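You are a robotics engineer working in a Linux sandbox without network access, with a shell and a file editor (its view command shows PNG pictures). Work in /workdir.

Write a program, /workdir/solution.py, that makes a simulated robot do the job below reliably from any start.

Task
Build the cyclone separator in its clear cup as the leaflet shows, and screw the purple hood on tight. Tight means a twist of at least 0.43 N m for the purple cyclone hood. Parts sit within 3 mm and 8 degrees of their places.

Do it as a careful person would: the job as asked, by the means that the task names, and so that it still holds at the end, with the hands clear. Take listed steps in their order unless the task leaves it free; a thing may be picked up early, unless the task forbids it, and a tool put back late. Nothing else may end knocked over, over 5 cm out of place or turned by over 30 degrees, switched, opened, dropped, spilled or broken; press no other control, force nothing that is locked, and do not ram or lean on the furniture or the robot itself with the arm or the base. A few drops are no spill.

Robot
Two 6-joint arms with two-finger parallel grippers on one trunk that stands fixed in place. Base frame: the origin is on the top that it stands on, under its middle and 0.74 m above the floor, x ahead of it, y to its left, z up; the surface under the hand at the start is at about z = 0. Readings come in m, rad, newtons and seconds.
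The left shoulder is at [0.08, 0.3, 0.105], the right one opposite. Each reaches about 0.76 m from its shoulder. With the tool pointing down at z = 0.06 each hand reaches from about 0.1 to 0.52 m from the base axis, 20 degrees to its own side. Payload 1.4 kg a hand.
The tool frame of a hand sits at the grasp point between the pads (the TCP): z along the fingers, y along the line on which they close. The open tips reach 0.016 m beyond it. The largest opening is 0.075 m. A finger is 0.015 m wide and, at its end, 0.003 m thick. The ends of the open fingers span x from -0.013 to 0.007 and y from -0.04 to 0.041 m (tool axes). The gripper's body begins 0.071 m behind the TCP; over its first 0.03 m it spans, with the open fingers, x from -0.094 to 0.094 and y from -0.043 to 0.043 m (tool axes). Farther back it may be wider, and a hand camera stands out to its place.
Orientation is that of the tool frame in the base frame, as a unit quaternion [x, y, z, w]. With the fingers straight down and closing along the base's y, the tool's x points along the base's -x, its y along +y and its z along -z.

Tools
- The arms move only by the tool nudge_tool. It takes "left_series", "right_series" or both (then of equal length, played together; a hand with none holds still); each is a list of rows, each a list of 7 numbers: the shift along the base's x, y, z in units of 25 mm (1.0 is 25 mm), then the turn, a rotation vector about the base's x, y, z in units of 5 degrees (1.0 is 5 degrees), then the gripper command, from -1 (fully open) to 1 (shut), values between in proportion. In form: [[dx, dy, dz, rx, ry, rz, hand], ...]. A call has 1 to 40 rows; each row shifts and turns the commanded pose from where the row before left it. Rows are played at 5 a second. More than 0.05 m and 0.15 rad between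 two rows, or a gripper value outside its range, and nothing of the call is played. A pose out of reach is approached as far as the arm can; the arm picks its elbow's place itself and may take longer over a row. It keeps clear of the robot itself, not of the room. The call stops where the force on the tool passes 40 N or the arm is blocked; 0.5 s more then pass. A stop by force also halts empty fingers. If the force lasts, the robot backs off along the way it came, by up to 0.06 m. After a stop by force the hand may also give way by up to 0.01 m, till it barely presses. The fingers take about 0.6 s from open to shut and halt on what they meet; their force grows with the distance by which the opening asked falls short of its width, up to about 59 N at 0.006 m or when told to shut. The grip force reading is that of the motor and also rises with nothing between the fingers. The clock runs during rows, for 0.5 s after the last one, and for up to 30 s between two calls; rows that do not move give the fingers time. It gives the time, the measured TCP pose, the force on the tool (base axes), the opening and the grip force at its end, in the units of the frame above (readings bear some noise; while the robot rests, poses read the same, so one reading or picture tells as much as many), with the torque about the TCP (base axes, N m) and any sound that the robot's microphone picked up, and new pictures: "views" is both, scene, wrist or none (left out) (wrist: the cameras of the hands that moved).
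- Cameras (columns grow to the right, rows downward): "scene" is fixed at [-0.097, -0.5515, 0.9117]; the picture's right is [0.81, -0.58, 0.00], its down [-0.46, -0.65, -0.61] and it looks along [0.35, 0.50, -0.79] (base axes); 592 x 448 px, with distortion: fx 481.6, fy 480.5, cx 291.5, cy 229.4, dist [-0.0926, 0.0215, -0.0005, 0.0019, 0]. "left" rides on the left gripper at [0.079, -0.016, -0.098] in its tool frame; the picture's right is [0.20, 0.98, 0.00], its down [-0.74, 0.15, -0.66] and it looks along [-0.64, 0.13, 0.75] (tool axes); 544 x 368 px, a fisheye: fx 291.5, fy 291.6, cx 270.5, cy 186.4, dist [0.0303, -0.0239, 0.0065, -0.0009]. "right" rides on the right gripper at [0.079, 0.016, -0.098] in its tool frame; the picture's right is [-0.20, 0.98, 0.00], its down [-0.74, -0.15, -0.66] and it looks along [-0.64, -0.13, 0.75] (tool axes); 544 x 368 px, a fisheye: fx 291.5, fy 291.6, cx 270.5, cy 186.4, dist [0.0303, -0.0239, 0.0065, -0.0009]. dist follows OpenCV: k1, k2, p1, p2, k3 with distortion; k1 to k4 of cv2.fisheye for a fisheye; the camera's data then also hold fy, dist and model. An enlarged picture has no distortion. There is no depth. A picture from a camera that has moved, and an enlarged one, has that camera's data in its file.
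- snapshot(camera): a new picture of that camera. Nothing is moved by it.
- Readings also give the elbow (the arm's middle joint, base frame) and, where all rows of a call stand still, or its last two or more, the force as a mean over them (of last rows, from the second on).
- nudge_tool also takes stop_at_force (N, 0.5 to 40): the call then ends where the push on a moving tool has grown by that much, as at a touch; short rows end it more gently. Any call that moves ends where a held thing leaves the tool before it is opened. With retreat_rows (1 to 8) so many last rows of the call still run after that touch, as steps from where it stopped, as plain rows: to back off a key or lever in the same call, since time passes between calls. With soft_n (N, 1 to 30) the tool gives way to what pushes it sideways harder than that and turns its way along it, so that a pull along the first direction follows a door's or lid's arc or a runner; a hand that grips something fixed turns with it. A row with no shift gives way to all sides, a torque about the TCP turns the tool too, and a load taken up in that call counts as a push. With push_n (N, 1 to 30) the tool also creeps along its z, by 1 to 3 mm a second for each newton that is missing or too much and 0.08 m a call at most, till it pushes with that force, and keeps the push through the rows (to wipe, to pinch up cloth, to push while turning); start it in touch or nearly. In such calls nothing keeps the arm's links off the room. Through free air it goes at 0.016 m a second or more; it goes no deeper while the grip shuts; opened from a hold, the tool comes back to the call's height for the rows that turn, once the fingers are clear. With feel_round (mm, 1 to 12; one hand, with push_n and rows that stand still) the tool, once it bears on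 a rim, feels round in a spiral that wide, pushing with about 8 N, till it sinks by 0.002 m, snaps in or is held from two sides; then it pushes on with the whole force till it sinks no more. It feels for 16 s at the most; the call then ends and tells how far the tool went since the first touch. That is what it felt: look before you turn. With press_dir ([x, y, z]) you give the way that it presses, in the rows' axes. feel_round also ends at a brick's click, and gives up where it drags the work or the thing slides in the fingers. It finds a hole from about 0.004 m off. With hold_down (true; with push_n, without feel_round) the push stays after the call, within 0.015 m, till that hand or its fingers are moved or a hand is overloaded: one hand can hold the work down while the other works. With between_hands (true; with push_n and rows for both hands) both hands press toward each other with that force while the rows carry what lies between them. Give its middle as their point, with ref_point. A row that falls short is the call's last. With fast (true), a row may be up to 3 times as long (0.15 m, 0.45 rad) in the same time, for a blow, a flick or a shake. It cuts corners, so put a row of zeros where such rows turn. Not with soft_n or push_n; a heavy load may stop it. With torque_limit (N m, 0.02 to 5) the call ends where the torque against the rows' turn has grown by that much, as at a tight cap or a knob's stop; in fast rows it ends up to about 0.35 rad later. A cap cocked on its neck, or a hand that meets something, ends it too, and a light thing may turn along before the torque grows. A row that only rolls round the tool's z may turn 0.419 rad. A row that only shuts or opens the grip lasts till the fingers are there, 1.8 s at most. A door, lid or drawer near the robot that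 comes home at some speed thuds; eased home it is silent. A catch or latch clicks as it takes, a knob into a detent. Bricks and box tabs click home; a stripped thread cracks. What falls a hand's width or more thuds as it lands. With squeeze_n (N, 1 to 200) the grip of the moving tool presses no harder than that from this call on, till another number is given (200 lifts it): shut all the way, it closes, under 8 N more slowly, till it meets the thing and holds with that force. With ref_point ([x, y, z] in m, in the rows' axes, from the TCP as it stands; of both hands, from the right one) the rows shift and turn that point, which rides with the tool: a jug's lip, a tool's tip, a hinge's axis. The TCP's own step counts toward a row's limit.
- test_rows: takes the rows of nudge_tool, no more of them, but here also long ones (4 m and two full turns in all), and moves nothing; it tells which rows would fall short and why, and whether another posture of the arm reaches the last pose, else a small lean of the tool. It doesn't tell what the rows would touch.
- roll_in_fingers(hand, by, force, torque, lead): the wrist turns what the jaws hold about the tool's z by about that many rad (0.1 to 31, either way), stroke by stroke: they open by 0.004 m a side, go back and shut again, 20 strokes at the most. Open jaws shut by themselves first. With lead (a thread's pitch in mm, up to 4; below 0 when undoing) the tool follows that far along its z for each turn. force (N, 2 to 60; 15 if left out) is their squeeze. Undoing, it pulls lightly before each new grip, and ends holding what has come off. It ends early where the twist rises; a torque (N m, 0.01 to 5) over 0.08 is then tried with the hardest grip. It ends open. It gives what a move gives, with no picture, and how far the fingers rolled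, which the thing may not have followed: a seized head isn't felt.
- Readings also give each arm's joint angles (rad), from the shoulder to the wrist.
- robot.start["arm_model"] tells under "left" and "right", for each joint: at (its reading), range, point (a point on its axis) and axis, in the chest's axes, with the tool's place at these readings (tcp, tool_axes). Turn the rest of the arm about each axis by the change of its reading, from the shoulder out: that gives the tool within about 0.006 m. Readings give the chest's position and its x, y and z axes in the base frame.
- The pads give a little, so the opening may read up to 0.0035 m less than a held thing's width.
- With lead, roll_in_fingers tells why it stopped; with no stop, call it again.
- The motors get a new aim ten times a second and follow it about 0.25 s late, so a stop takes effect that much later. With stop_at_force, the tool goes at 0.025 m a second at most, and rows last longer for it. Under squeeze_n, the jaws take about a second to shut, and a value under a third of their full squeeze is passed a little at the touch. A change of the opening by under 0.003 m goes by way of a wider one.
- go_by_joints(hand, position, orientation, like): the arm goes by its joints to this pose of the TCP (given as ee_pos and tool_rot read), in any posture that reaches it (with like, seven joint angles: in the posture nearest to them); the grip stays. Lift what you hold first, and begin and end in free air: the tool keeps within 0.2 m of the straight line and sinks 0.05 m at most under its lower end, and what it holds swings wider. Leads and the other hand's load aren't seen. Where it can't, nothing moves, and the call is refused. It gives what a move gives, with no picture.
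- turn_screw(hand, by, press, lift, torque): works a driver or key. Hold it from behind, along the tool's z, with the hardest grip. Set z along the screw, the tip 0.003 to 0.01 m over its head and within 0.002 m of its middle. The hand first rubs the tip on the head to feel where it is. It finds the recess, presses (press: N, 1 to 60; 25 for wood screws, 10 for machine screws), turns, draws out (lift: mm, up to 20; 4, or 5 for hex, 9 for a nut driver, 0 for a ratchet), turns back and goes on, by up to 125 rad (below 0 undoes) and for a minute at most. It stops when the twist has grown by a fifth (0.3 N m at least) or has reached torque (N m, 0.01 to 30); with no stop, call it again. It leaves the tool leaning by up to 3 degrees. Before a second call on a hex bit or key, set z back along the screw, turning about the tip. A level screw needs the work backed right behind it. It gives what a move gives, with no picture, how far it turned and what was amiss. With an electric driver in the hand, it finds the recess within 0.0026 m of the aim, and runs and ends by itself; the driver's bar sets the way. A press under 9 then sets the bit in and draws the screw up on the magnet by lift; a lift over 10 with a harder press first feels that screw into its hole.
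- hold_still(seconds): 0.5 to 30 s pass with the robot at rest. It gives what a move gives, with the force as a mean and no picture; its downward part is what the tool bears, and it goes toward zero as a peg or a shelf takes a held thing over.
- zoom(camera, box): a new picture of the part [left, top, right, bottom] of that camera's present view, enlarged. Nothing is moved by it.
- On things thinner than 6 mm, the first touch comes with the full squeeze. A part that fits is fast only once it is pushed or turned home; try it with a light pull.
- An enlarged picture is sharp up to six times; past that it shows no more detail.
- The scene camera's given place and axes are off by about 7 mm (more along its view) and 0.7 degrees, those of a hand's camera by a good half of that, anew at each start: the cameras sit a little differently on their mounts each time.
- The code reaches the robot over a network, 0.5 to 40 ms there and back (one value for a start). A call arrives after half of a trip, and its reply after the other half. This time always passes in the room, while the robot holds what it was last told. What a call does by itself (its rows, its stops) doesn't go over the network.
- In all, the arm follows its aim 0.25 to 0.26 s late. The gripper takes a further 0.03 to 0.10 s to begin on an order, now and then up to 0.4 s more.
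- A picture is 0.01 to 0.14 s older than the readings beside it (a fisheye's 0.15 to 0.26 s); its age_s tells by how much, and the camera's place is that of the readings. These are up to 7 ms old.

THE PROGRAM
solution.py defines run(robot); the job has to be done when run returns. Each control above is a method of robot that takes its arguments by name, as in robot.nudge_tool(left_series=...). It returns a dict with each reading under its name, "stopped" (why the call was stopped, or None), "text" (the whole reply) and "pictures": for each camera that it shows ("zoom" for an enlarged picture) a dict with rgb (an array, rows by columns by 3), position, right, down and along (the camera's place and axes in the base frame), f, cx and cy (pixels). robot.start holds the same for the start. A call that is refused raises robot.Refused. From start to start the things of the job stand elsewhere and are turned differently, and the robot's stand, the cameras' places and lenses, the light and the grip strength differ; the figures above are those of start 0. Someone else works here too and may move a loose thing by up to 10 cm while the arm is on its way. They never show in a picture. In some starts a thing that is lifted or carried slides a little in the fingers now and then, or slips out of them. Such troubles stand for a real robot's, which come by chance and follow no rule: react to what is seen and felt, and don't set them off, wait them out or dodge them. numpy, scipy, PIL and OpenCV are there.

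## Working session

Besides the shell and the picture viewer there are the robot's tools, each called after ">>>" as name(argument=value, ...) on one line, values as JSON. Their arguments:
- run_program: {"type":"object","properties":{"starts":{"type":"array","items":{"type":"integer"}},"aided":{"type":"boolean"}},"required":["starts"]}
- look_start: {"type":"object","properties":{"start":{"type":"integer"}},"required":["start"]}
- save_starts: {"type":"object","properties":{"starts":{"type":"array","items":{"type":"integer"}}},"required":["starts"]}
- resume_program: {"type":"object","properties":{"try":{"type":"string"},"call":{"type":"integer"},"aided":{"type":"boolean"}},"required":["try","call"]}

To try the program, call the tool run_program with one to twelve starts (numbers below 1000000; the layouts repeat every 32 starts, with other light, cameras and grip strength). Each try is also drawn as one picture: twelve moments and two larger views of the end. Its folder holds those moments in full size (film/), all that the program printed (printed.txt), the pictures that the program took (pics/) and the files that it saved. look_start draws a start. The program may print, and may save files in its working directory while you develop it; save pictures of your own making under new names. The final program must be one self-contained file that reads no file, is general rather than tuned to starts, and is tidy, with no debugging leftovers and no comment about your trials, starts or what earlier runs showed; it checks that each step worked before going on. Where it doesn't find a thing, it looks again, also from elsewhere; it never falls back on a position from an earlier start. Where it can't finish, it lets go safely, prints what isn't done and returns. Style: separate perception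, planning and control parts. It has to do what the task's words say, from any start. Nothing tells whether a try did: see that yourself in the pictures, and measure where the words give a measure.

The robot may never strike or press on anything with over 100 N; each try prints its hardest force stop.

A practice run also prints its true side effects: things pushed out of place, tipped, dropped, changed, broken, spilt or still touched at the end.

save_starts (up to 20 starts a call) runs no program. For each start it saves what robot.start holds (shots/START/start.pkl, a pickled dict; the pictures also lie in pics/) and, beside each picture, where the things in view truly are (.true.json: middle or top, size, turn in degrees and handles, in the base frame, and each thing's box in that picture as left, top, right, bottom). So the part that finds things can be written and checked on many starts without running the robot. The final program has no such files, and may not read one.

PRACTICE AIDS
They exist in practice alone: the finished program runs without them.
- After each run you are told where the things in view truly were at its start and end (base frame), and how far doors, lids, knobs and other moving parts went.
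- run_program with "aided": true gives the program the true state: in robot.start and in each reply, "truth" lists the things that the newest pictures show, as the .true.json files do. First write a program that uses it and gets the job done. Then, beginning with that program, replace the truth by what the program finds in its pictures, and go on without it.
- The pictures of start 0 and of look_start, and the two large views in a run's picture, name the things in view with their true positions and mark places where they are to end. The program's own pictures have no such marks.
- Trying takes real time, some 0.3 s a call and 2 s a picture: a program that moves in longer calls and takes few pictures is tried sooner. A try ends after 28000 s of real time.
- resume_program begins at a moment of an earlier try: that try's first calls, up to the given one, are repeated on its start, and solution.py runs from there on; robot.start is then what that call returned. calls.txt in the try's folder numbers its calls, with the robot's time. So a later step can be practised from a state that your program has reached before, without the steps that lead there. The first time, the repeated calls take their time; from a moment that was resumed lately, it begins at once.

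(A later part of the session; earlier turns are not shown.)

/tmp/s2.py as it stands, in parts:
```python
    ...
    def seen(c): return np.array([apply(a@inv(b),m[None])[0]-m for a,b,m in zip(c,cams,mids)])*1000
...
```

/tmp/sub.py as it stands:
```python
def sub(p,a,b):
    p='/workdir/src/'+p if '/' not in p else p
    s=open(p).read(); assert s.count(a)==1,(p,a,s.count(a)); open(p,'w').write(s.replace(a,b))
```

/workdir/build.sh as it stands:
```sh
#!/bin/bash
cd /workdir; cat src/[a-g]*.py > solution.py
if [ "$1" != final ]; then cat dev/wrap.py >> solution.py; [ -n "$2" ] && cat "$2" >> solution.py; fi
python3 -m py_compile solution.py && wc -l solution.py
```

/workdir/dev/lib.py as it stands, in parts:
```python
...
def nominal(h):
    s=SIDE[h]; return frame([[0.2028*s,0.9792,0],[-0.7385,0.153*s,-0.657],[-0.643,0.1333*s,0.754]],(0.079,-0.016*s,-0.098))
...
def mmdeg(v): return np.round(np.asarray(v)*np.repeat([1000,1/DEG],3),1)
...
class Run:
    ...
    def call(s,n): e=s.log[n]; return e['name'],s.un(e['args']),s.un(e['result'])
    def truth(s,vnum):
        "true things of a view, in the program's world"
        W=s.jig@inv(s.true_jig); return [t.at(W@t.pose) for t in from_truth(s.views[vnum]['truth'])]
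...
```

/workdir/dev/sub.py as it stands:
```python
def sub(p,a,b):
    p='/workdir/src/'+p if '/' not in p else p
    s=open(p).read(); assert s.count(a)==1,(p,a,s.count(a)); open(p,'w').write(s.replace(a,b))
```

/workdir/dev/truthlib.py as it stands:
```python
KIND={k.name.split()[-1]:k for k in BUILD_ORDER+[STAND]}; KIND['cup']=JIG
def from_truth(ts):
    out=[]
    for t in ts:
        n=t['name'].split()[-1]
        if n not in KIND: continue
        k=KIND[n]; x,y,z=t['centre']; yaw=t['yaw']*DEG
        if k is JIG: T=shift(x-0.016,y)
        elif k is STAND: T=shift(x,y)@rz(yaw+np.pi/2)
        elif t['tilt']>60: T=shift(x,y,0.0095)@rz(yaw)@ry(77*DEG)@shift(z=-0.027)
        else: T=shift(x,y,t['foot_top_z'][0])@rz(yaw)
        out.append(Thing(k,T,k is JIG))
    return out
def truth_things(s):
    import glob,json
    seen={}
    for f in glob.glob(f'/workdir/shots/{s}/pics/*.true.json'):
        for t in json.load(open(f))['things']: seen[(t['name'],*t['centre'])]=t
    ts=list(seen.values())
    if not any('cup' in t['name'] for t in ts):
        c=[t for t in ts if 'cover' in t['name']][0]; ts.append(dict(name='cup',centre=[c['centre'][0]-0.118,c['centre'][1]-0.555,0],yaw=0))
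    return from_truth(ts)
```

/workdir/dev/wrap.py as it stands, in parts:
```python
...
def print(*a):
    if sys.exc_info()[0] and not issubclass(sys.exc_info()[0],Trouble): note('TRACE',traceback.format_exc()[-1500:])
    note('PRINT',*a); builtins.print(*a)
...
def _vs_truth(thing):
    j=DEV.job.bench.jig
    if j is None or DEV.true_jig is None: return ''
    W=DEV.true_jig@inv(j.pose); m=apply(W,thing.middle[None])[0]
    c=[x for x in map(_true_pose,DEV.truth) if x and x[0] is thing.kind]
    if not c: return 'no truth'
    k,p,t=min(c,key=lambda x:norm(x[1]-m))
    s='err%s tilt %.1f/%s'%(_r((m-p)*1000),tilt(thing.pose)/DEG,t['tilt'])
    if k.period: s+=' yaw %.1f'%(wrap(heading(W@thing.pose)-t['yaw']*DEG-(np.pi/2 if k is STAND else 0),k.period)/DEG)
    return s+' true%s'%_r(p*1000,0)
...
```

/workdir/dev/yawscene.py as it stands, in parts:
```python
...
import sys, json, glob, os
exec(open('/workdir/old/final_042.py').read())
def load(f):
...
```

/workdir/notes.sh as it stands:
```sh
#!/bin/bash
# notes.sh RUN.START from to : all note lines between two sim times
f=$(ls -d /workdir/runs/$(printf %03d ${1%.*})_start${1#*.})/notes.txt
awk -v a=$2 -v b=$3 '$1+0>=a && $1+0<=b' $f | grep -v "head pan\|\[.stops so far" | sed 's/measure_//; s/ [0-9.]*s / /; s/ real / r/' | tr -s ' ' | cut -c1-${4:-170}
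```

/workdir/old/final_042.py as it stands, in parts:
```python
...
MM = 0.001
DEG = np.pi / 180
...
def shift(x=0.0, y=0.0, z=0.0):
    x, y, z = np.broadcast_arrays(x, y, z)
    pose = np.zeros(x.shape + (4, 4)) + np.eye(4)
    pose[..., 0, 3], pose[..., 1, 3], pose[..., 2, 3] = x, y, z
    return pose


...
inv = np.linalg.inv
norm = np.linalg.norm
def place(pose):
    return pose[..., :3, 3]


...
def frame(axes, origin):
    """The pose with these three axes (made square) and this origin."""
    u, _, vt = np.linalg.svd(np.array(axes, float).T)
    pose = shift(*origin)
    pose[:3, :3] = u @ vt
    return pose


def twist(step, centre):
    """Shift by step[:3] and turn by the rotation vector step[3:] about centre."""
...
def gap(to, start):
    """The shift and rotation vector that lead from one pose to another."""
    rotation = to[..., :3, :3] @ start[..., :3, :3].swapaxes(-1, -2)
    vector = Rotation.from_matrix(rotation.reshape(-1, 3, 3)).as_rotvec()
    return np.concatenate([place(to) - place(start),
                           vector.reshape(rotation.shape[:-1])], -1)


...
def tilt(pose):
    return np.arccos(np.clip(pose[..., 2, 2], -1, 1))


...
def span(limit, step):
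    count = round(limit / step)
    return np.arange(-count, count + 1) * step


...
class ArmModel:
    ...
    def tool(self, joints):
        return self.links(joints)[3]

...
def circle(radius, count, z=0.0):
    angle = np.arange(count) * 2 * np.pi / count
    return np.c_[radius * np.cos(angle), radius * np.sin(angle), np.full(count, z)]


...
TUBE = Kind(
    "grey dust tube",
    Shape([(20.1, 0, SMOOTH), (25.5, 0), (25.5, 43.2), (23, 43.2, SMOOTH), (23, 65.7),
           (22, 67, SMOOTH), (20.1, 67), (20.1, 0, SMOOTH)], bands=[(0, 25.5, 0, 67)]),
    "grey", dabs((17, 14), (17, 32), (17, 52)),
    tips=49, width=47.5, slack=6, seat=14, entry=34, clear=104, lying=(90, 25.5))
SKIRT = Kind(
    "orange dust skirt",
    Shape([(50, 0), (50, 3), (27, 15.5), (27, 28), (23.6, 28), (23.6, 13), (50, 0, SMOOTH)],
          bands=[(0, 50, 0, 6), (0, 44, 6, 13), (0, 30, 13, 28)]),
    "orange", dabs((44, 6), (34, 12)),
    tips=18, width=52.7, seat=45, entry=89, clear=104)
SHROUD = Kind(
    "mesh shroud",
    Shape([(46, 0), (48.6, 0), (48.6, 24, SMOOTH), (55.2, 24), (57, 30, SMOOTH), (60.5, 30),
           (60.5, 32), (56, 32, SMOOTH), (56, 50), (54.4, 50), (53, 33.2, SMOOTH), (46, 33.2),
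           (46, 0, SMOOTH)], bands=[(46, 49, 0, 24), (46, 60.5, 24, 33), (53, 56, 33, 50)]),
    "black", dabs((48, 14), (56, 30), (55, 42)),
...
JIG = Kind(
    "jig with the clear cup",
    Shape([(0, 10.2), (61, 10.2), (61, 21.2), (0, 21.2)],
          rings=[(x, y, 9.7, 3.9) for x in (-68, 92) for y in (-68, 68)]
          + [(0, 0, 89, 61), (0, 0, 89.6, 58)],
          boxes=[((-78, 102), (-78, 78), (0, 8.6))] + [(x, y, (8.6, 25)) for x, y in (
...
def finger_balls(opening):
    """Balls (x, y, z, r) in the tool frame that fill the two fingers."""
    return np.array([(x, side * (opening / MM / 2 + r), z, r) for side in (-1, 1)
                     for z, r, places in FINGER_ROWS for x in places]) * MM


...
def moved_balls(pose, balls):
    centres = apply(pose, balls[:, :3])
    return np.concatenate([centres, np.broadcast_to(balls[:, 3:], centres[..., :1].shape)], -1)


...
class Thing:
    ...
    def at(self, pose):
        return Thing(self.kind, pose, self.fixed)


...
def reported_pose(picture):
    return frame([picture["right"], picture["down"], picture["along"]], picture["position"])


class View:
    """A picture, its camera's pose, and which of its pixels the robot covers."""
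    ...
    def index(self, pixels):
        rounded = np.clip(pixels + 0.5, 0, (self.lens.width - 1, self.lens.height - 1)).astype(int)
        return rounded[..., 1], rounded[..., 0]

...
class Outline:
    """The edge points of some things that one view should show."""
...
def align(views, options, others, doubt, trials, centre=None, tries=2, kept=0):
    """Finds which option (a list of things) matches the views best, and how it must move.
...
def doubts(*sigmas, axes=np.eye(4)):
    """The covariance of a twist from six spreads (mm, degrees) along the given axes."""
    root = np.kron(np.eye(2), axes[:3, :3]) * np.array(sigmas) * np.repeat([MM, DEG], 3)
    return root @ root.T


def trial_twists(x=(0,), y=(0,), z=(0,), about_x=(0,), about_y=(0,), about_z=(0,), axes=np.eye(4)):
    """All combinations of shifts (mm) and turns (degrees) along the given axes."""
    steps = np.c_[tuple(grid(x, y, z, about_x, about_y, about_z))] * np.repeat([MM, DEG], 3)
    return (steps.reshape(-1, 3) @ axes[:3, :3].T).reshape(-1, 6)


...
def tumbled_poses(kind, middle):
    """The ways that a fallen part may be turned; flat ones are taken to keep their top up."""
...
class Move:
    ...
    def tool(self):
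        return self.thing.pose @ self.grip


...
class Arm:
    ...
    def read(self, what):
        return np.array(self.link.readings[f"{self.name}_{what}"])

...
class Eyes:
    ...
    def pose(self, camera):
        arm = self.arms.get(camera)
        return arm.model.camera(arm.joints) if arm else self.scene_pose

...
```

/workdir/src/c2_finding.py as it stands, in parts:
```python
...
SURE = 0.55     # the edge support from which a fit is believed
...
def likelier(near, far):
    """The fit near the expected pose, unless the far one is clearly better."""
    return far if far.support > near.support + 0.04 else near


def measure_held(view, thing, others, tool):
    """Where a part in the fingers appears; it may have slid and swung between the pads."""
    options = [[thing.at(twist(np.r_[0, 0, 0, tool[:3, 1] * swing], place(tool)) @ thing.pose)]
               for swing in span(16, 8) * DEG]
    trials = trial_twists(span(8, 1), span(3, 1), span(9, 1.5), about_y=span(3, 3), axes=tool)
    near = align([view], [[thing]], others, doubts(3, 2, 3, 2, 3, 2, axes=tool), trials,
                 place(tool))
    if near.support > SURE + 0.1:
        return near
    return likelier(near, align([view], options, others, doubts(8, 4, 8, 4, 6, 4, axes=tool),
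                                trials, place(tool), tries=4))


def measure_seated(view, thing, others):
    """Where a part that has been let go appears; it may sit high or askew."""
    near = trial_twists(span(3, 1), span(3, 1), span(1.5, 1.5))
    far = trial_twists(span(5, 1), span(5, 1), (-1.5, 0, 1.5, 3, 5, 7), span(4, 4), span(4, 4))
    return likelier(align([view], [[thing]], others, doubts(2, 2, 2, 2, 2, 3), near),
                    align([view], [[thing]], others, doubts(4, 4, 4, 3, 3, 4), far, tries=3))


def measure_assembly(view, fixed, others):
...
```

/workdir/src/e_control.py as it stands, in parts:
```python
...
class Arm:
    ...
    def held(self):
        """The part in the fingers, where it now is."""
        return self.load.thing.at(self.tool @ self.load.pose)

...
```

View /tmp/m.png

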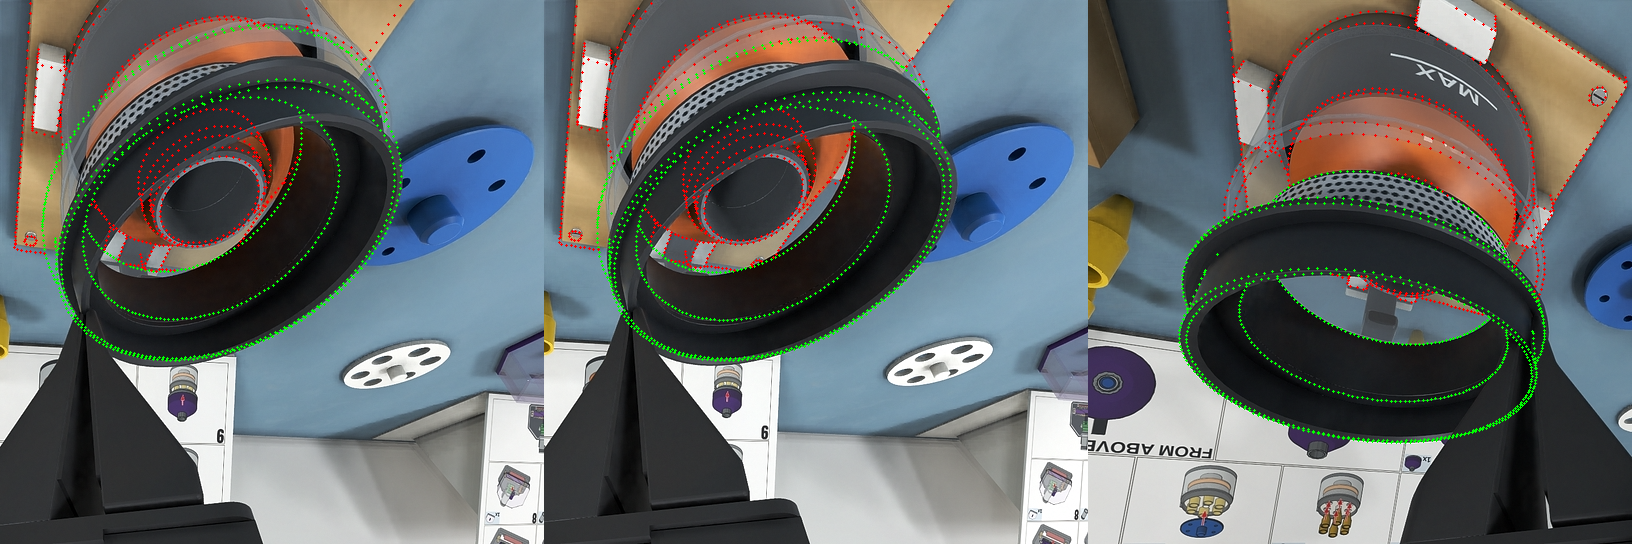

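```bash
cd /workdir && cat > /tmp/f337b.py <<'EOF'
import sys, json, glob, os
exec(open('/workdir/old/final_042.py').read())
def load(n):
    f=glob.glob('/workdir/runs/044_start337/pics/%03d_*.png'%n)[0]
    p=json.load(open(f[:-4]+'.json')); p['rgb']=cv2.imread(f)[...,::-1].copy(); return p
ims=[]
jig=Thing(JIG,shift(0.292,-0.135),True)
asm=[jig]+[Thing(k,jig.pose@shift(z=k.seat*MM),True) for k in (TUBE,SKIRT)]
for n in (187,192,197,198,229,230,246,247,259,283):
    p=load(n); v=View(p,reported_pose(p),[])
    ray=v.pose[:3,:3]@np.r_[(272-p['cx'])/p['f'],(272-p['cy'])/p['f'],1]; ray/=norm(ray)
    best=None
    for dist in (0.13,0.15,0.17,0.19):
        mid=place(v.pose)+ray*dist
        opts=[[Thing(SHROUD,q)] for q in tumbled_poses(SHROUD,mid) if tilt(q)<37*DEG]
        f=align([v],opts,[],doubts(30,30,30,12,12,12),trial_twists(span(30,3),span(30,3),axes=v.pose),tries=1,kept=8)
        best=f if best is None or f.worth>best.worth else best
    sh=Thing(SHROUD,best.pose); rel=inv(v.pose)@sh.pose
    print(n,'s%.2f'%best.support,'axis(base, by reported cam)',np.round(sh.pose[:3,2],2),'tilt %.1f'%(tilt(sh.pose)/DEG),'foot',np.round(place(sh.pose)/MM),'| in cam',np.round(place(rel)/MM),np.round(rel[:3,2],2))
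    im=p['rgb'][...,::-1].copy()
    for q in Outline(v,[sh],[]).pixels: cv2.circle(im,tuple(int(x) for x in q),1,(0,255,0),-1)
    if n in (192,197,229,246): ims.append(cv2.resize(im,(380,380),interpolation=cv2.INTER_AREA))
cv2.imwrite('/tmp/m.png',np.hstack(ims))
EOF
python3 /tmp/f337b.py
```

```text
187 s0.34 axis(base, by reported cam) [-0.02 -0.01  1.  ] tilt 1.4 foot [161.  27.  -5.] | in cam [ 48. -89. 182.] [ 0.07  0.84 -0.54]
192 s0.40 axis(base, by reported cam) [0.02 0.02 1.  ] tilt 1.7 foot [163.  28.  15.] | in cam [ 48. -59. 156.] [ 0.06  0.86 -0.51]
197 s0.35 axis(base, by reported cam) [0.   0.28 0.96] tilt 16.6 foot [ 289. -150.   70.] | in cam [ 40. -74. 156.] [ 0.31  0.85 -0.43]
198 s0.47 axis(base, by reported cam) [-0.07  0.16  0.99] tilt 9.8 foot [ 295. -150.   63.] | in cam [ 38. -76. 165.] [ 0.2   0.82 -0.54]
229 s0.35 axis(base, by reported cam) [0.07 0.14 0.99] tilt 9.0 foot [ 286. -146.   71.] | in cam [ 43. -75. 155.] [ 0.15  0.89 -0.43]
230 s0.59 axis(base, by reported cam) [0.02 0.15 0.99] tilt 8.7 foot [ 295. -145.   68.] | in cam [ 41. -73. 164.] [ 0.18  0.86 -0.47]
246 s0.40 axis(base, by reported cam) [0.04 0.14 0.99] tilt 8.7 foot [184.  31.  -9.] | in cam [ 53. -67. 172.] [ 0.11  0.91 -0.39]
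247 s0.50 axis(base, by reported cam) [0.01 0.02 1.  ] tilt 1.3 foot [179.  17.  -5.] | in cam [ 47. -70. 159.] [ 0.05  0.87 -0.49]
259 s0.38 axis(base, by reported cam) [ 0.02 -0.04  1.  ] tilt 2.5 foot [176.  10.  -2.] | in cam [ 43. -98. 184.] [ 0.02  0.85 -0.52]
283 s0.39 axis(base, by reported cam) [0.01 0.01 1.  ] tilt 1.0 foot [ 309. -143.   78.] | in cam [-64. -44. 175.] [ 0.06  0.86 -0.51]
```

View /tmp/m.png

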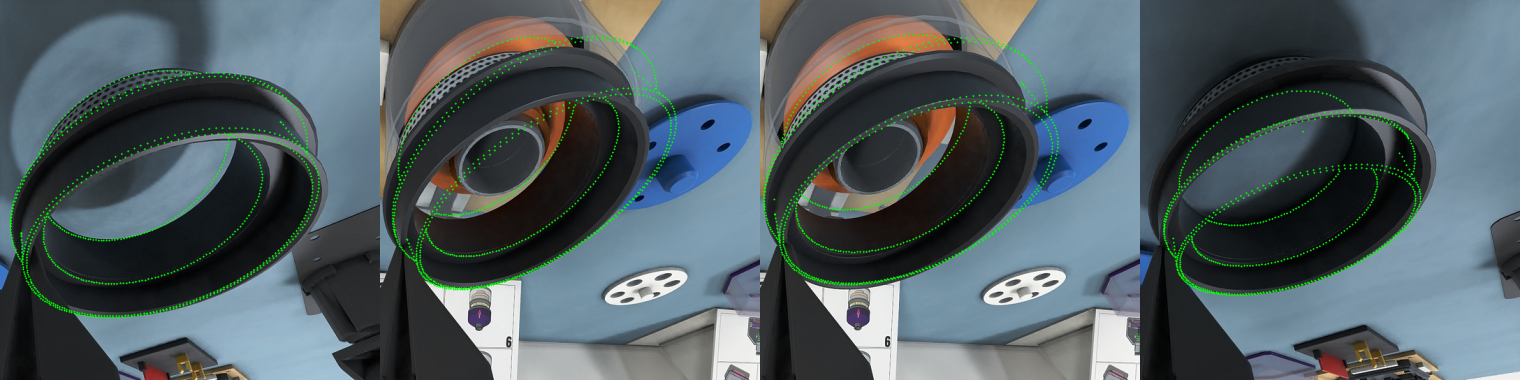

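```bash
cd /workdir && ./build.sh dev
```

```text
2685 solution.py
```

>>> run_program(starts=[337], aided=true)

```text
start 337: the program ran to its end; ended at 631 s after 599 calls; force stops 0; side effects: none; picture: runs/045_start337/film.png
truly, at the start (base frame, m): grey dust tube middle [0.106, -0.177, 0.034], turned 58.0 degrees; orange dust skirt middle [0.185, 0.223, 0.014], turned -28.0 degrees; mesh shroud middle [0.157, 0.041, 0.025], turned 179.0 degrees; white cone deck middle [0.501, 0.23, 0.01], turned -173.0 degrees; yellow cyclone cone middle [0.344, -0.444, 0.027], turned -132.0 degrees; yellow cyclone cone middle [0.431, -0.38, 0.027], turned -106.0 degrees; yellow cyclone cone middle [0.461, -0.224, 0.027], turned 154.0 degrees; yellow cyclone cone middle [0.456, -0.306, 0.027], turned -111.0 degrees; yellow cyclone cone middle [0.447, -0.097, 0.027], turned 94.0 degrees; yellow cyclone cone middle [0.39, -0.275, 0.027], turned 136.0 degrees; blue vortex disc middle [0.312, 0.044, 0.018], turned 10.0 degrees; small pleated cartridge middle [0.247, -0.477, 0.015], turned 169.0 degrees; purple cyclone hood middle [0.555, -0.491, 0.053], turned -90.0 degrees; clear turbo brush cover middle [0.426, 0.42, 0.029], turned -90.0 degrees; red comb middle [0.302, 0.42, 0.024], turned -90.0 degrees; bearing block middle [0.247, 0.388, 0.022], turned -90.0 degrees
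truly, at the end (base frame, m): grey dust tube middle [0.293, -0.134, 0.048], turned 61.0 degrees; orange dust skirt middle [0.294, -0.134, 0.059], turned -67.0 degrees; mesh shroud middle [0.292, -0.135, 0.084], turned 148.0 degrees; white cone deck middle [0.292, -0.134, 0.102], turned 150.0 degrees; yellow cyclone cone middle [0.322, -0.117, 0.095], turned -72.0 degrees; yellow cyclone cone middle [0.261, -0.116, 0.095], turned 114.0 degrees; yellow cyclone cone middle [0.291, -0.17, 0.095], turned -32.0 degrees; yellow cyclone cone middle [0.322, -0.152, 0.095], turned 70.0 degrees; purple cyclone hood middle [0.292, -0.135, 0.132], turned -134.0 degrees; cone stand middle [0.282, -0.33, 0.02], turned -90.0 degrees; clear cyclone cup middle [0.308, -0.135, 0.049], turned -91.0 degrees
end; to do: 0 tight True real 1159
```

```bash
cd /workdir && python3 dev/digest.py 45.337 | cut -c1-220 | head -30; ./notes.sh 45.337 150 200 | cut -c1-200 | head -30; ls runs/045_start337/pics | grep png | grep -v zoom | sed 's/.png//' | tr '\n' ' '
```

```text
##### 045_start337
cal resid  1.5 2.1 0.6 1.6 0.8 1.8
cal resid  1.9 3.4 1.2 0.7 1.6 1.0
93.0 survey 113s real 120 base [-11.3 -3.0 0.0] true offset [-10.3 2.6 0.0 0.0 0.0 0.4]
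93.0 TUBE r c0.8 p20 |l.79 |h.74 |h.83 |a.70 |T z0.1 |a.72 |s.80 292 -135 48
132.9 SKIRT r c1.0 p25 |l.80 |h.81 |h.82 |a.66 |T z0.3 |a.63 |s.80 293 -134 59
163.7 SHROUD r c0.1 p20 |l.71 |h.78 |h.77 |a.71 |T z0.3 |a.69 |s.71 292 -135 84
190.0 DECK l c0.8 p25 |l.80(#165 mv[0.0, -3.1, 3.9, -0.0, -0.4, -0.1] err[2.3 -2.3 3.8]) |h.76(#167 mv[-0.5, 0.5, -0.1, 0.0, 0.1, 0.0] err[2.4 -1.5 4.9]) |h.69 |a.65 |T z1.0 |a.59 |s.79 293 -135 102
228.2 CONE r c0.0 p20 |l.70 |h.67 |h.63 |a.63 |T z0.4 |a.68 |s.81 323 -118 95
271.6 CONE r c1.7 p20 |l.72 |h.65 |h.64 |a.68 |T z0.8 |a.66 |s.80 292 -100 95
304.2 CONE r c0.2 p20 |l.71 |h.66 |h.65 |a.71 |T z1.0 |a.68 |s.79 260 -152 95
334.6 CONE l c2.1 p30 |l.69 |h.66 |h.60 |a.59 |T z-1.1 |a.52 |s.77 321 -151 95
381.4 CONE r c7.5 p30 |l.69 |h.67 |h.68 |a.56 |T z-0.2 |a.59 |s.67 291 -172 95
425.1 CONE r c7.6 p30 |l.71 |h.68 |h.64 |a.55 |T z-0.3 |a.57 |s.73 260 -117 95
459.5 DISC r c0.3 p20 |l.74 |h.71 |h.71 |a.60 |T z1.3 |a.67 |s.71 291 -135 131
484.6 CARTRIDGE r c0.1 p20 |l.75 |h.72 |h.76 |a.70 |T z0.5 |a.64 |s.73 292 -135 141
513.6 HOOD r c1.1 p30 |l.73 |h.71 |h.73 |a.00 |T z1.4 |a.00 |s.69 292 -135 138
626.4 == tighten 325s real 1156 turned 448 last 0.65 base 0.07
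631.5 END real 1159
631.5 END maxrss MB 293 cpu 98
Mz 24 0.08 0.06 0.11 0.07 0.09 0.11 0.37 0.65
 151.1 r v0.03 at [277 -135 131] err [-0.1 0.3 1.3 -0.1 0.0 -0.0] F [1 -0 1] Mz 0.05 w 52.8
 152.4 r v0.03T at [277 -136 118] err [-0.0 -0.1 0.4 -0.1 0.0 -0.1] F [1 0 2] Mz 0.01 w 52.8
 153.9 r v0.03T at [277 -135 96] err [0.4 0.3 -0.6 -0.2 0.2 -0.1] F [0 0 0] Mz 0.05 w 52.8
 155.4 r v0.03T at [279 -134 84] err [2.0 1.4 7.9 0.3 -0.4 0.0] F [-0 -0 8] Mz -0.05 w 52.8
 156.3 r v0.03 at [279 -135 84] err [1.8 1.2 1.9 0.2 -0.3 0.1] F [0 1 4] Mz -0.05 w 52.8
 157.2 r v0.03 at [278 -134 83] err [1.0 1.8 1.3 0.2 -0.3 0.2] F [0 0 4] Mz 0.05 w 52.8
 158.1 r v0.03 at [279 -134 84] err [1.8 1.7 1.9 0.3 -0.4 -0.1] F [0 0 4] Mz 0.02 w 52.8
 159.0 r v0.03 at [279 -134 84] err [1.8 1.7 1.9 0.4 -0.3 0.1] F [-0 0 4] Mz 0.03 w 52.8
 159.9 r v0.03 at [278 -134 83] err [1.3 1.3 1.3 0.3 -0.2 0.1] F [-1 2 6] Mz 0.05 w 52.8
 159.9 == lower r211 True z 0.3
 163.7 r v0.06 at [258 -142 121] err [-1.3 -0.9 -2.9 -0.2 0.7 0.0] F [0 -1 -1] Mz 0.00 w 63.4
 163.7 #112 assembly v71 sup 0.63 n 647 top moves [0.5 -0.3 0.7] [0.0 -0.1 -0.0]
 163.7 #113 seated v71 skirt sup 0.80 n 310 moved [0.9 0.6 0.7 -0.1 0.2 0.0] err[0.5 -0.7 1.4] tilt 0.2/0 true[293 -134 59]
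 163.7 == inspect r215 fixed True off [0.9 0.6 0.0] err[-0.1 -0.4 0.0] tilt 0.0/0 true[293 -134 59]
 163.7 == first_move r221 MOVE MESH SHROUD right cost 0.1 pitch 20 skew -0 final True[64 9 111 42 90 1] to[282 -132 59]
 169.2 r v0.20 at [184 -1 94] err [0.6 0.9 -1.3 -0.2 0.0 -0.2] F [-0 -2 -0] Mz -0.04 w 26.8
 169.2 #137 loose v82 shroud sup 0.71 n 868 moved [-1.4 0.6 1.1 0.2 0.1 -0.0] err[0.2 0.6 1.7] tilt 0.2/0 true[157 41 25]
 171.4 r v0.06 at [189 9 52] err [-1.3 -2.8 -1.7 -0.5 -0.0 0.0] F [0 1 2] Mz -0.05 w 26.8
 172.3 r v0.03 at [190 10 53] err [0.3 -1.0 -1.3 -0.1 -0.1 -0.1] F [-0 -2 -0] Mz -0.07 w 26.8
 175.1 r v0.06 at [189 8 75] err [-0.9 -2.3 -3.2 -0.7 0.3 0.0] F [-0 0 -2] Mz 0.00 w 2.8
 175.1 #139 held v83 shroud sup 0.78 n 706 moved [-0.7 -1.0 0.7 0.5 0.7 -0.0] err[-0.4 0.8 1.9] tilt 1.1/1 true[156 37 47]
 179.9 r v0.15 at [302 -184 153] err [-0.5 -0.9 -2.7 -0.8 0.5 0.3] F [1 -1 -1] Mz 0.00 w 2.8
 181.0 r v0.06 at [302 -183 146] err [-0.9 -0.6 -1.8 -0.3 0.4 0.2] F [1 2 1] Mz -0.03 w 2.8
 181.0 #140 held v84 shroud sup 0.77 n 732 moved [0.1 0.0 -0.2 0.0 -0.1 0.0] err[0.8 0.2 2.0] tilt 0.4/1 true[290 -136 117]
 181.0 #141 assembly v85 sup 0.71 n 517 top moves [1.0 0.9 0.9] [0.2 -0.1 0.0]
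 182.5 r v0.03 at [304 -182 144] err [-0.1 -0.3 -0.9 0.1 0.0 -0.2] F [2 0 -0] Mz 0.00 w 2.8
 183.7 r v0.03T at [303 -183 132] err [-0.3 -1.1 -0.6 -0.0 -0.1 -0.0] F [-0 0 -0] Mz 0.01 w 2.8
 185.0 r v0.03T at [304 -183 119] err [0.1 -1.4 0.1 -0.2 -0.0 -0.2] F [0 0 0] Mz 0.02 w 2.8
 186.3 r v0.03T at [304 -183 112] err [0.5 -0.7 7.4 -0.0 -0.1 -0.4] F [0 -1 9] Mz 0.01 w 2.8
 186.3 == lower r244 True z 0.3
000_left 000_right 000_scene 013_scene 033_left 038_left 042_left 047_left 051_left 057_left 061_left 071_right 075_right 080_right 084_right 089_right 094_right 109_right 145_right 186_right 224_left 267_right 304_right 339_right 376_left 421_right 458_right 496_right 528_right 563_right 
```

```bash
cd /workdir && cat > /tmp/f337c.py <<'EOF'
import sys, json, glob, os
exec(open('/workdir/old/final_042.py').read())
def load(n,run='044'):
    f=glob.glob('/workdir/runs/%s_start337/pics/%03d_*.png'%(run,n))[0]
    p=json.load(open(f[:-4]+'.json')); p['rgb']=cv2.imread(f)[...,::-1].copy(); return p
ims=[]
def fit(n,rel):
    p=load(n); v=View(p,reported_pose(p),[]); sh=Thing(SHROUD,v.pose@rel); best=None
    for k in range(2):
        opts=[[sh.at(twist(np.r_[0,0,0,a*DEG,b*DEG,0],sh.middle)@sh.pose)] for a in span(12/(1+2*k),3/(1+2*k)) for b in span(12/(1+2*k),3/(1+2*k))]
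        f=align([v],opts,[],doubts(15,15,15,10,10,10),trial_twists(span(10,1),span(10,1),span(15,5),axes=v.pose),tries=1,kept=10)
        best=f if best is None or f.worth>best.worth else best; sh=sh.at(best.pose)
    rel=inv(v.pose)@sh.pose
    print(n,'s%.2f'%best.support,'axis',np.round(sh.pose[:3,2],2),'tilt %.1f'%(tilt(sh.pose)/DEG),'foot',np.round(place(sh.pose)/MM),'| in cam',np.round(place(rel)/MM),np.round(rel[:3,2],2),flush=True)
    im=p['rgb'][...,::-1].copy()
    for q in Outline(v,[sh],[]).pixels: cv2.circle(im,tuple(int(x) for x in q),1,(0,255,0),-1)
    ims.append(cv2.resize(im,(380,380),interpolation=cv2.INTER_AREA)); return rel
z=np.array([0.18,0.86,-0.47]); z/=norm(z); x=np.cross((0,0,1),z); x/=norm(x)
rel0=frame([x,np.cross(z,x),z],np.array([41,-73,164])*MM)
for n in (230,198,192,247): fit(n,rel0 if n in(230,198) else frame([x,np.cross(z,x),z],np.array([46,-66,160])*MM))
cv2.imwrite('/tmp/m.png',np.hstack(ims))
EOF
python3 /tmp/f337c.py
```

```text
230 s0.73 axis [-0.    0.15  0.99] tilt 8.6 foot [ 294. -145.   68.] | in cam [ 41. -74. 163.] [ 0.18  0.85 -0.49]
198 s0.72 axis [-0.03  0.18  0.98] tilt 10.7 foot [ 296. -149.   64.] | in cam [ 39. -75. 165.] [ 0.22  0.84 -0.5 ]
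192 s0.72 axis [0.05 0.04 1.  ] tilt 3.5 foot [161.  26.  17.] | in cam [ 49. -58. 152.] [ 0.05  0.87 -0.49]
247 s0.70 axis [0.   0.04 1.  ] tilt 2.4 foot [180.  18.  -5.] | in cam [ 47. -70. 159.] [ 0.07  0.87 -0.49]
```

View /tmp/m.png

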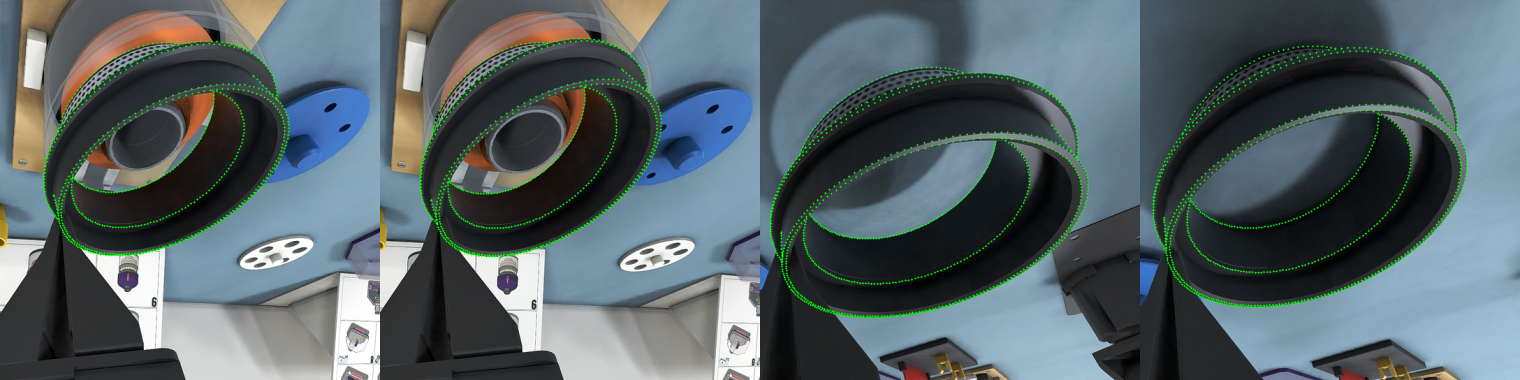

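```bash
cd /workdir; cat dev/lib.py | cut -c1-200 | head -70; cat dev/remeasure.py | cut -c1-200
```

```text
import sys,json,glob,pickle,time,os
for f in sorted(glob.glob('/workdir/src/[a-g]*.py')): exec(compile(open(f).read(),f,'exec'))
np.set_printoptions(precision=3,suppress=True,linewidth=170)
exec(open('/workdir/dev/truthlib.py').read())
def draw(view,things,others=(),scale=1.5,col=(0,255,0),im=None,mask=True):
    if im is None:
        im=view.picture['rgb'].copy()
        if mask: im[view.covered>0]=im[view.covered>0]*0.7+np.array([70,0,0])
        im=cv2.resize(im,None,fx=scale,fy=scale,interpolation=cv2.INTER_CUBIC)
    if things:
        for u,v in Outline(view,things,others).pixels: cv2.circle(im,(int(((u+.5)*scale-.5)*16),int(((v+.5)*scale-.5)*16)),10,col,-1,cv2.LINE_AA,4)
    return im
def tile(ims,cols,path='/tmp/m.png',scale=1):
    ims=[cv2.resize(i,None,fx=scale,fy=scale,interpolation=cv2.INTER_AREA) for i in ims] if scale!=1 else ims
    h=max(i.shape[0] for i in ims); w=max(i.shape[1] for i in ims); M=np.zeros((h*((len(ims)+cols-1)//cols),w*cols,3),np.uint8)
    for k,i in enumerate(ims): M[k//cols*h:k//cols*h+i.shape[0],k%cols*w:k%cols*w+i.shape[1]]=i
    cv2.imwrite(path,M[...,::-1])
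def label(im,t): im=im.copy(); cv2.putText(im,t,(5,18),0,0.55,(0,0,0),3); cv2.putText(im,t,(5,18),0,0.55,(255,255,0),1); return im
def nominal(h):
    s=SIDE[h]; return frame([[0.2028*s,0.9792,0],[-0.7385,0.153*s,-0.657],[-0.643,0.1333*s,0.754]],(0.079,-0.016*s,-0.098))
def q6(r,h): return np.array(r[h+'_joint angles'])[[0,1,3,4,5,6]]
def mmdeg(v): return np.round(np.asarray(v)*np.repeat([1000,1/DEG],3),1)
import io
KINDS={k.name:k for k in list(globals().values()) if isinstance(k,Kind)}
def _loadall(name):
    out=[]
    if not os.path.exists(name): return out
    with open(name,'rb') as f:
        while True:
            try: out.append(pickle.load(f))
            except EOFError: return out
class Run:
    def __init__(s,n):
        n=str(n).split('.')+['*']; s.dir=sorted(glob.glob('/workdir/runs/%03d_start%s'%(int(n[0]),n[1])))[-1]; s.views=_loadall(s.dir+'/views.pkl'); s.log=_loadall(s.dir+'/log.pkl'); s.cache={}
        s.jig=next((e['jig'] for e in s.log if e['jig'] is not None),None); s.true_jig=s.log[-1]['true_jig'] if s.log else None
    @property
    def moves(s): return _loadall(s.dir+'/moves.pkl')
    def view(s,n,pose=None,tint=None):
        m=s.views[n]; v=View(dict(m['meta'],rgb=cv2.imread(s.dir+'/dbg/%03d.png'%n)[...,::-1].copy()),m['pose'] if pose is None else np.array(pose),[])
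        v.covered=cv2.imread(s.dir+'/dbg/%03dc.png'%n,0); v.table_tint=None if tint is None else np.array(tint); v.num=n; v.info=m; return v
    def un(s,blob):
        things={}
        class U(pickle.Unpickler):
            def persistent_load(u,p):
                if p[0]=='kind': return KINDS[p[1]]
                if p[0]=='view': return s.view(*p[1:])
                if p[0]=='thing': return things.setdefault(str(p),Thing(KINDS[p[1]],np.array(p[2]),p[3]))
                if p[0]=='fit': return Fit(np.array(p[1]),np.array(p[2]),p[3],p[4],np.array(p[5]))
        return U(io.BytesIO(blob)).load()
    def call(s,n): e=s.log[n]; return e['name'],s.un(e['args']),s.un(e['result'])
    def truth(s,vnum):
        "true things of a view, in the program's world"
        W=s.jig@inv(s.true_jig); return [t.at(W@t.pose) for t in from_truth(s.views[vnum]['truth'])]
    def picture(s,n,scale=1,again=False):
        name,a,r=s.call(n)
        if again: r=globals()[name](*a)
        v=a[0][-1] if isinstance(a[0],list) else a[0]
        if name=='measure_camera': v.pose=r[0]; return label(draw(v,[a[1]],scale=scale),'#%d %.2f'%(n,r[1].support))
        if name=='measure_assembly': return label(draw(v,[t.at(r.motion@t.pose) for t in a[1]],a[2],scale=scale),'#%d %.2f'%(n,r.support))
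        im=draw(v,[a[1]],a[2],scale=scale,col=(255,0,0))
        if name=='has_left': return label(im,'#%d %s'%(n,r))
        return label(draw(v,[a[1].at(r.pose)],a[2],scale=scale,im=im),'#%d %s %.2f'%(n,name[8:],r.support))
"""re-runs logged measure_* calls with the current source; prints per kind/call statistics"""
exec(open('/workdir/dev/lib.py').read())
from collections import defaultdict
S=defaultdict(list)
for rn in sys.argv[1:]:
  R=Run(rn)
  for e in R.log:
    if e['name'] in('measure_loose','measure_held','measure_seated'):
        name,a,r=R.call(e['n']); f=globals()[name](*a); v=a[0][-1] if isinstance(a[0],list) else a[0]
        c=[t for t in R.truth(v.num) if t.kind is a[1].kind]
        if not c or (r.support<0.2 and f.support<0.2): continue
        t=min(c,key=lambda t:norm(t.middle-a[1].middle))
        S[name[8:],a[1].kind.name.split()[-1]].append((r.support,f.support,norm(a[1].at(r.pose).middle-t.middle)*1000,norm(a[1].at(f.pose).middle-t.middle)*1000))
        if f.support<r.support-0.05 or f.support<0.5: print(rn,e['n'],name,a[1].kind.name,'%.2f->%.2f'%(r.support,f.support))
for k in sorted(S):
    v=np.array(S[k]); print('%-7s %-10s n%-3d sup %.2f->%.2f min %.2f->%.2f  err med %.1f->%.1f'%(*k,len(v),*v[:,:2].mean(0),*v[:,:2].min(0),*np.median(v[:,2:],0)))
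```

```bash
cd /workdir && cat > dev/heldstats.py <<'EOF'
"""logged measure_held calls: support and true slide"""
exec(open('/workdir/dev/lib.py').read())
rows=[]
for d in [d for n in sys.argv[1:] for d in sorted(glob.glob('/workdir/runs/%03d_start*'%int(n)))]:
    name='%d.%s'%(int(d.split('/')[-1][:3]),d.split('start')[-1]); R=Run(name)
    for i,e in enumerate(R.log):
        if e['name']!='measure_held': continue
        _,a,r=R.call(i); th=a[1]
        c=[t for t in R.truth(a[0].num) if t.kind is th.kind]
        if not c: continue
        t=min(c,key=lambda t:norm(t.middle-th.middle)); T=a[3][:3,:3].T
        rows.append((name,i,th.kind.name.split()[-1],r.support,T@(t.middle-th.middle)/MM,norm(t.middle-th.at(r.pose).middle)/MM))
pickle.dump(rows,open('/tmp/held.pkl','wb'))
print(len(rows),'calls; slid>6mm:',sum(norm(r[4])>6 for r in rows))
for r in rows:
    if r[3]<0.55 and norm(r[4])>3 or norm(r[4])>9 or r[5]>7: print(r[0],r[1],r[2],'s%.2f'%r[3],'slid',np.round(r[4]),'err after %.0f'%r[5])
print('low support:',sum(r[3]<0.55 for r in rows), 'below .45:',sum(r[3]<0.45 for r in rows), 'below .65:',sum(r[3]<0.65 for r in rows))
EOF
time python3 dev/heldstats.py 32 37 38 39 42 2>&1 | tail -50
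```

```text
1416 calls; slid>6mm: 22
32.164 213 cone s0.74 slid [-12.   6.  22.] err after 26
37.23 202 cone s0.58 slid [-5. -5. 21.] err after 24
37.23 203 cone s0.59 slid [-1. -3. 13.] err after 14
37.23 212 cone s0.65 slid [-12.  -5.  23.] err after 28
37.24 206 cone s0.77 slid [-5. -4. 25.] err after 26
38.1083 284 cone s0.80 slid [ 2. -4. 25.] err after 26
39.196 268 cone s0.77 slid [-9. -1. 26.] err after 28
39.215 286 cone s0.58 slid [-2. -6. 23.] err after 27
39.215 287 cone s0.57 slid [ 0.  4. 11.] err after 12
39.215 300 cone s0.62 slid [-17.  -1.  25.] err after 31
42.291 304 cone s0.72 slid [15. -7. 21.] err after 27
42.315 289 cone s0.80 slid [ 3. -3. 23.] err after 24
low support: 0 below .45: 0 below .65: 403
real	0m25.366s
user	0m17.545s
sys	0m0.972s
```

```bash
cd /workdir && python3 - <<'EOF'
exec(open('dev/sub.py').read())
s=open('src/c2_finding.py').read()
a=s.index("def measure_held("); b=s.index("def measure_seated(")
sub('c2_finding.py', s[a:b], '''def measure_held(view, thing, others, tool):
    """Where a part in the fingers appears; it may have slid, swung and drooped between the pads."""
    trials = trial_twists(span(8, 1), span(3, 1), span(9, 1.5), about_y=span(3, 3), axes=tool)

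    def search(starts, spreads, **effort):
        options = [[thing.at(motion @ thing.pose)] for motion in twist(starts, place(tool))]
        return align([view], options, others, doubts(*spreads, axes=tool), trials, place(tool),
                     **effort)

    fit = search(trial_twists(), (3, 2, 3, 2, 3, 2))
    if fit.support <= SURE + 0.1:
        swings = trial_twists(about_y=span(16, 8), axes=tool)
        fit = likelier(fit, search(swings, (8, 4, 8, 4, 6, 4), tries=4))
    if fit.support < SURE:
        droops = trial_twists(z=(0, 14), about_x=span(12, 4), about_y=span(24, 8), axes=tool)
        wide = search(droops, (12, 4, 16, 10, 16, 4), tries=1, kept=8)
        fit = wide if wide.support > SURE + 0.05 else fit
    return fit


''')
EOF
cat > /tmp/f337d.py <<'EOF'
exec(open('/workdir/dev/lib.py').read())
old={}; exec(open('/workdir/old/final_042.py').read(),old)
def load(n,run='044'):
    f=glob.glob('/workdir/runs/%s_start337/pics/%03d_*.png'%(run,n))[0]
    p=json.load(open(f[:-4]+'.json')); p['rgb']=cv2.imread(f)[...,::-1].copy(); return p
z=np.array([0.05,0.87,-0.49]); z/=norm(z); x=np.cross((0,0,1),z); x/=norm(x)
rel=frame([x,np.cross(z,x),z],np.array([49,-58,152])*MM)
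for n in (192,197,204,213,221,229,236,246):
    p=load(n); cam=reported_pose(p); tool=cam@inv(nominal('right'))
    v=View(p,cam,[moved_balls(tool,part) for f in np.split(finger_balls(0.003),2) for part in (f[:12],f[8:])])
    th=Thing(SHROUD,cam@rel)
    t=time.time(); f=measure_held(v,th,[],tool); t=time.time()-t; g=old['measure_held'](v,th,[],tool)
    print(n,'old %.2f new %.2f  %.1fs'%(g.support,f.support,t),'slide',mmdeg(gap(inv(tool)@f.motion@tool,np.eye(4))),'foot in cam',np.round(place(inv(cam)@f.pose)/MM))
EOF
python3 /tmp/f337d.py
```

```text
192 old 0.77 new 0.77  0.4s slide [ 0.3 -0.5  0.4 -0.1  0.1  0. ] foot in cam [ 49. -58. 152.]
197 old 0.29 new 0.73  8.7s slide [ 6.3  1.6 -1.7 -1.   0.2  0.4] foot in cam [ 38. -75. 165.]
204 old 0.30 new 0.74  8.7s slide [ 5.2  1.2 -1.6 -0.1  0.1  0. ] foot in cam [ 41. -73. 164.]
213 old 0.27 new 0.74  8.6s slide [ 5.   1.1 -1.6 -0.3  0.8  0.2] foot in cam [ 41. -74. 163.]
221 old 0.31 new 0.74  9.0s slide [ 4.   1.  -1.5 -0.4  5.5  0.4] foot in cam [ 42. -72. 166.]
229 old 0.27 new 0.74  8.4s slide [ 4.9  1.1 -1.7 -0.3  1.   0.2] foot in cam [ 41. -74. 163.]
236 old 0.28 new 0.74  8.8s slide [ 5.   1.1 -1.6 -0.3  0.8  0.2] foot in cam [ 41. -74. 163.]
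246 old 0.54 new 0.73  8.8s slide [ 4.6  0.1 11.9 -2.5  0.5  0.9] foot in cam [ 47. -70. 159.]
```

```bash
cd /workdir && cat > dev/heldtest.py <<'EOF'
"""measure_held on logged calls: unchanged as logged? and with the expectation displaced by a big slide"""
exec(open('/workdir/dev/lib.py').read())
old={}; exec(open('/workdir/old/final_042.py').read(),old)
R=Run(sys.argv[1]); rng=np.random.default_rng(int(sys.argv[1].split('.')[1])); same=0; n=0; out=[]; seen=Counter()
for i,e in enumerate(R.log):
    if e['name']!='measure_held': continue
    _,a,r=R.call(i); v,th,oth,tool=a
    f=measure_held(*a); n+=1; same+=norm(f.pose-r.pose)<1e-6
    seen[th.kind]+=1
    if seen[th.kind] not in (2,6): continue
    true=th.at(r.pose); k=th.kind is SHROUD
    ax=tool[:3,:3]; d=np.array([0,0,-rng.uniform(12,20)*MM]); d-=ax[:,1]*(d@ax[:,1])
    m=twist(np.r_[d,ax@np.array([rng.uniform(-10,10)*k,rng.uniform(-20,20),0])*DEG],place(tool))
    exp=true.at(inv(m)@true.pose); f=measure_held(v,exp,oth,tool); g=old['measure_held'](v,exp,oth,tool)
    err=lambda f: norm(true.at(f.pose).middle-true.middle)/MM if f.support>SURE-0.1 else np.nan
    out.append('%s %.2f/%.0f>%.2f/%.0f'%(th.kind.name.split()[-1][:4],g.support,err(g),f.support,err(f)))
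print(sys.argv[1],'same %d/%d |'%(same,n),' | '.join(out))
EOF
nproc; for s in $(ls -d runs/042_start* | sed 's/.*start//' | head -8); do OMP_NUM_THREADS=1 OPENBLAS_NUM_THREADS=1 python3 dev/heldtest.py 42.$s > /tmp/ht_$s.txt 2>&1 & done; wait; cat /tmp/ht_*.txt | cut -c1-260
```

```text
2
42.288 same 26/26 | tube 0.54/1>0.82/0 | skir 0.49/3>0.81/0 | shro 0.48/1>0.77/0 | deck 0.69/0>0.69/0 | cone 0.61/0>0.61/0 | cone 0.28/nan>0.28/nan | disc 0.35/nan>0.65/0 | cart 0.61/23>0.61/23 | hood 0.28/nan>0.70/0
42.291 same 27/27 | tube 0.81/0>0.81/0 | skir 0.82/0>0.82/0 | shro 0.37/nan>0.74/0 | deck 0.25/nan>0.73/0 | cone 0.63/0>0.63/0 | cone 0.64/0>0.64/0 | disc 0.71/0>0.71/0 | cart 0.71/0>0.71/0 | hood 0.70/0>0.70/0
42.293 same 26/26 | tube 0.80/0>0.80/0 | skir 0.82/0>0.82/0 | shro 0.74/0>0.74/0 | deck 0.75/0>0.75/0 | cone 0.58/2>0.58/2 | cone 0.60/2>0.60/2 | disc 0.71/0>0.71/0 | cart 0.68/0>0.68/0 | hood 0.66/0>0.66/0
42.295 same 26/26 | tube 0.83/0>0.83/0 | skir 0.34/nan>0.82/0 | shro 0.47/1>0.78/0 | deck 0.25/nan>0.76/0 | cone 0.66/0>0.66/0 | cone 0.66/2>0.66/2 | disc 0.68/0>0.68/0 | cart 0.69/0>0.69/0 | hood 0.71/0>0.71/0
42.297 same 26/26 | tube 0.78/0>0.78/0 | skir 0.79/0>0.79/0 | shro 0.29/nan>0.76/0 | deck 0.28/nan>0.74/0 | cone 0.62/0>0.62/0 | cone 0.57/2>0.57/2 | disc 0.70/0>0.70/0 | cart 0.57/23>0.57/23 | hood 0.32/nan>0.67/0
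42.299 same 27/27 | tube 0.58/1>0.58/1 | skir 0.36/nan>0.82/0 | shro 0.41/nan>0.75/0 | deck 0.75/0>0.75/0 | cone 0.64/0>0.64/0 | cone 0.65/0>0.65/0 | disc 0.68/0>0.68/0 | cart 0.39/nan>0.71/0 | hood 0.51/1>0.67/0
42.300 same 26/26 | tube 0.45/5>0.80/0 | skir 0.81/0>0.81/0 | shro 0.33/nan>0.77/0 | deck 0.34/nan>0.66/0 | cone 0.30/nan>0.64/0 | cone 0.66/0>0.66/0 | disc 0.68/0>0.68/0 | cart 0.62/23>0.62/23 | hood 0.45/nan>0.73/0
42.302 same 26/26 | tube 0.57/3>0.57/3 | skir 0.82/0>0.82/0 | shro 0.62/1>0.62/1 | deck 0.30/nan>0.75/0 | cone 0.66/0>0.66/0 | cone 0.65/2>0.65/2 | disc 0.24/nan>0.68/0 | cart 0.65/23>0.65/23 | hood 0.27/nan>0.70/0
```

```bash
cd /workdir && python3 dev/lint.py && ./build.sh final && cp solution.py old/final_046.py && rm -rf old/src_046 && cp -r src old/src_046 && awk 'length>100' solution.py | wc -l && diff old/final_042.py solution.py | grep -c '^[<>]' && grep -c "open(\|savez\|imwrite\|pickle\|truth" solution.py
```

```text
unused: []
undefined: []
dups []
2562 solution.py
0
25
0
```

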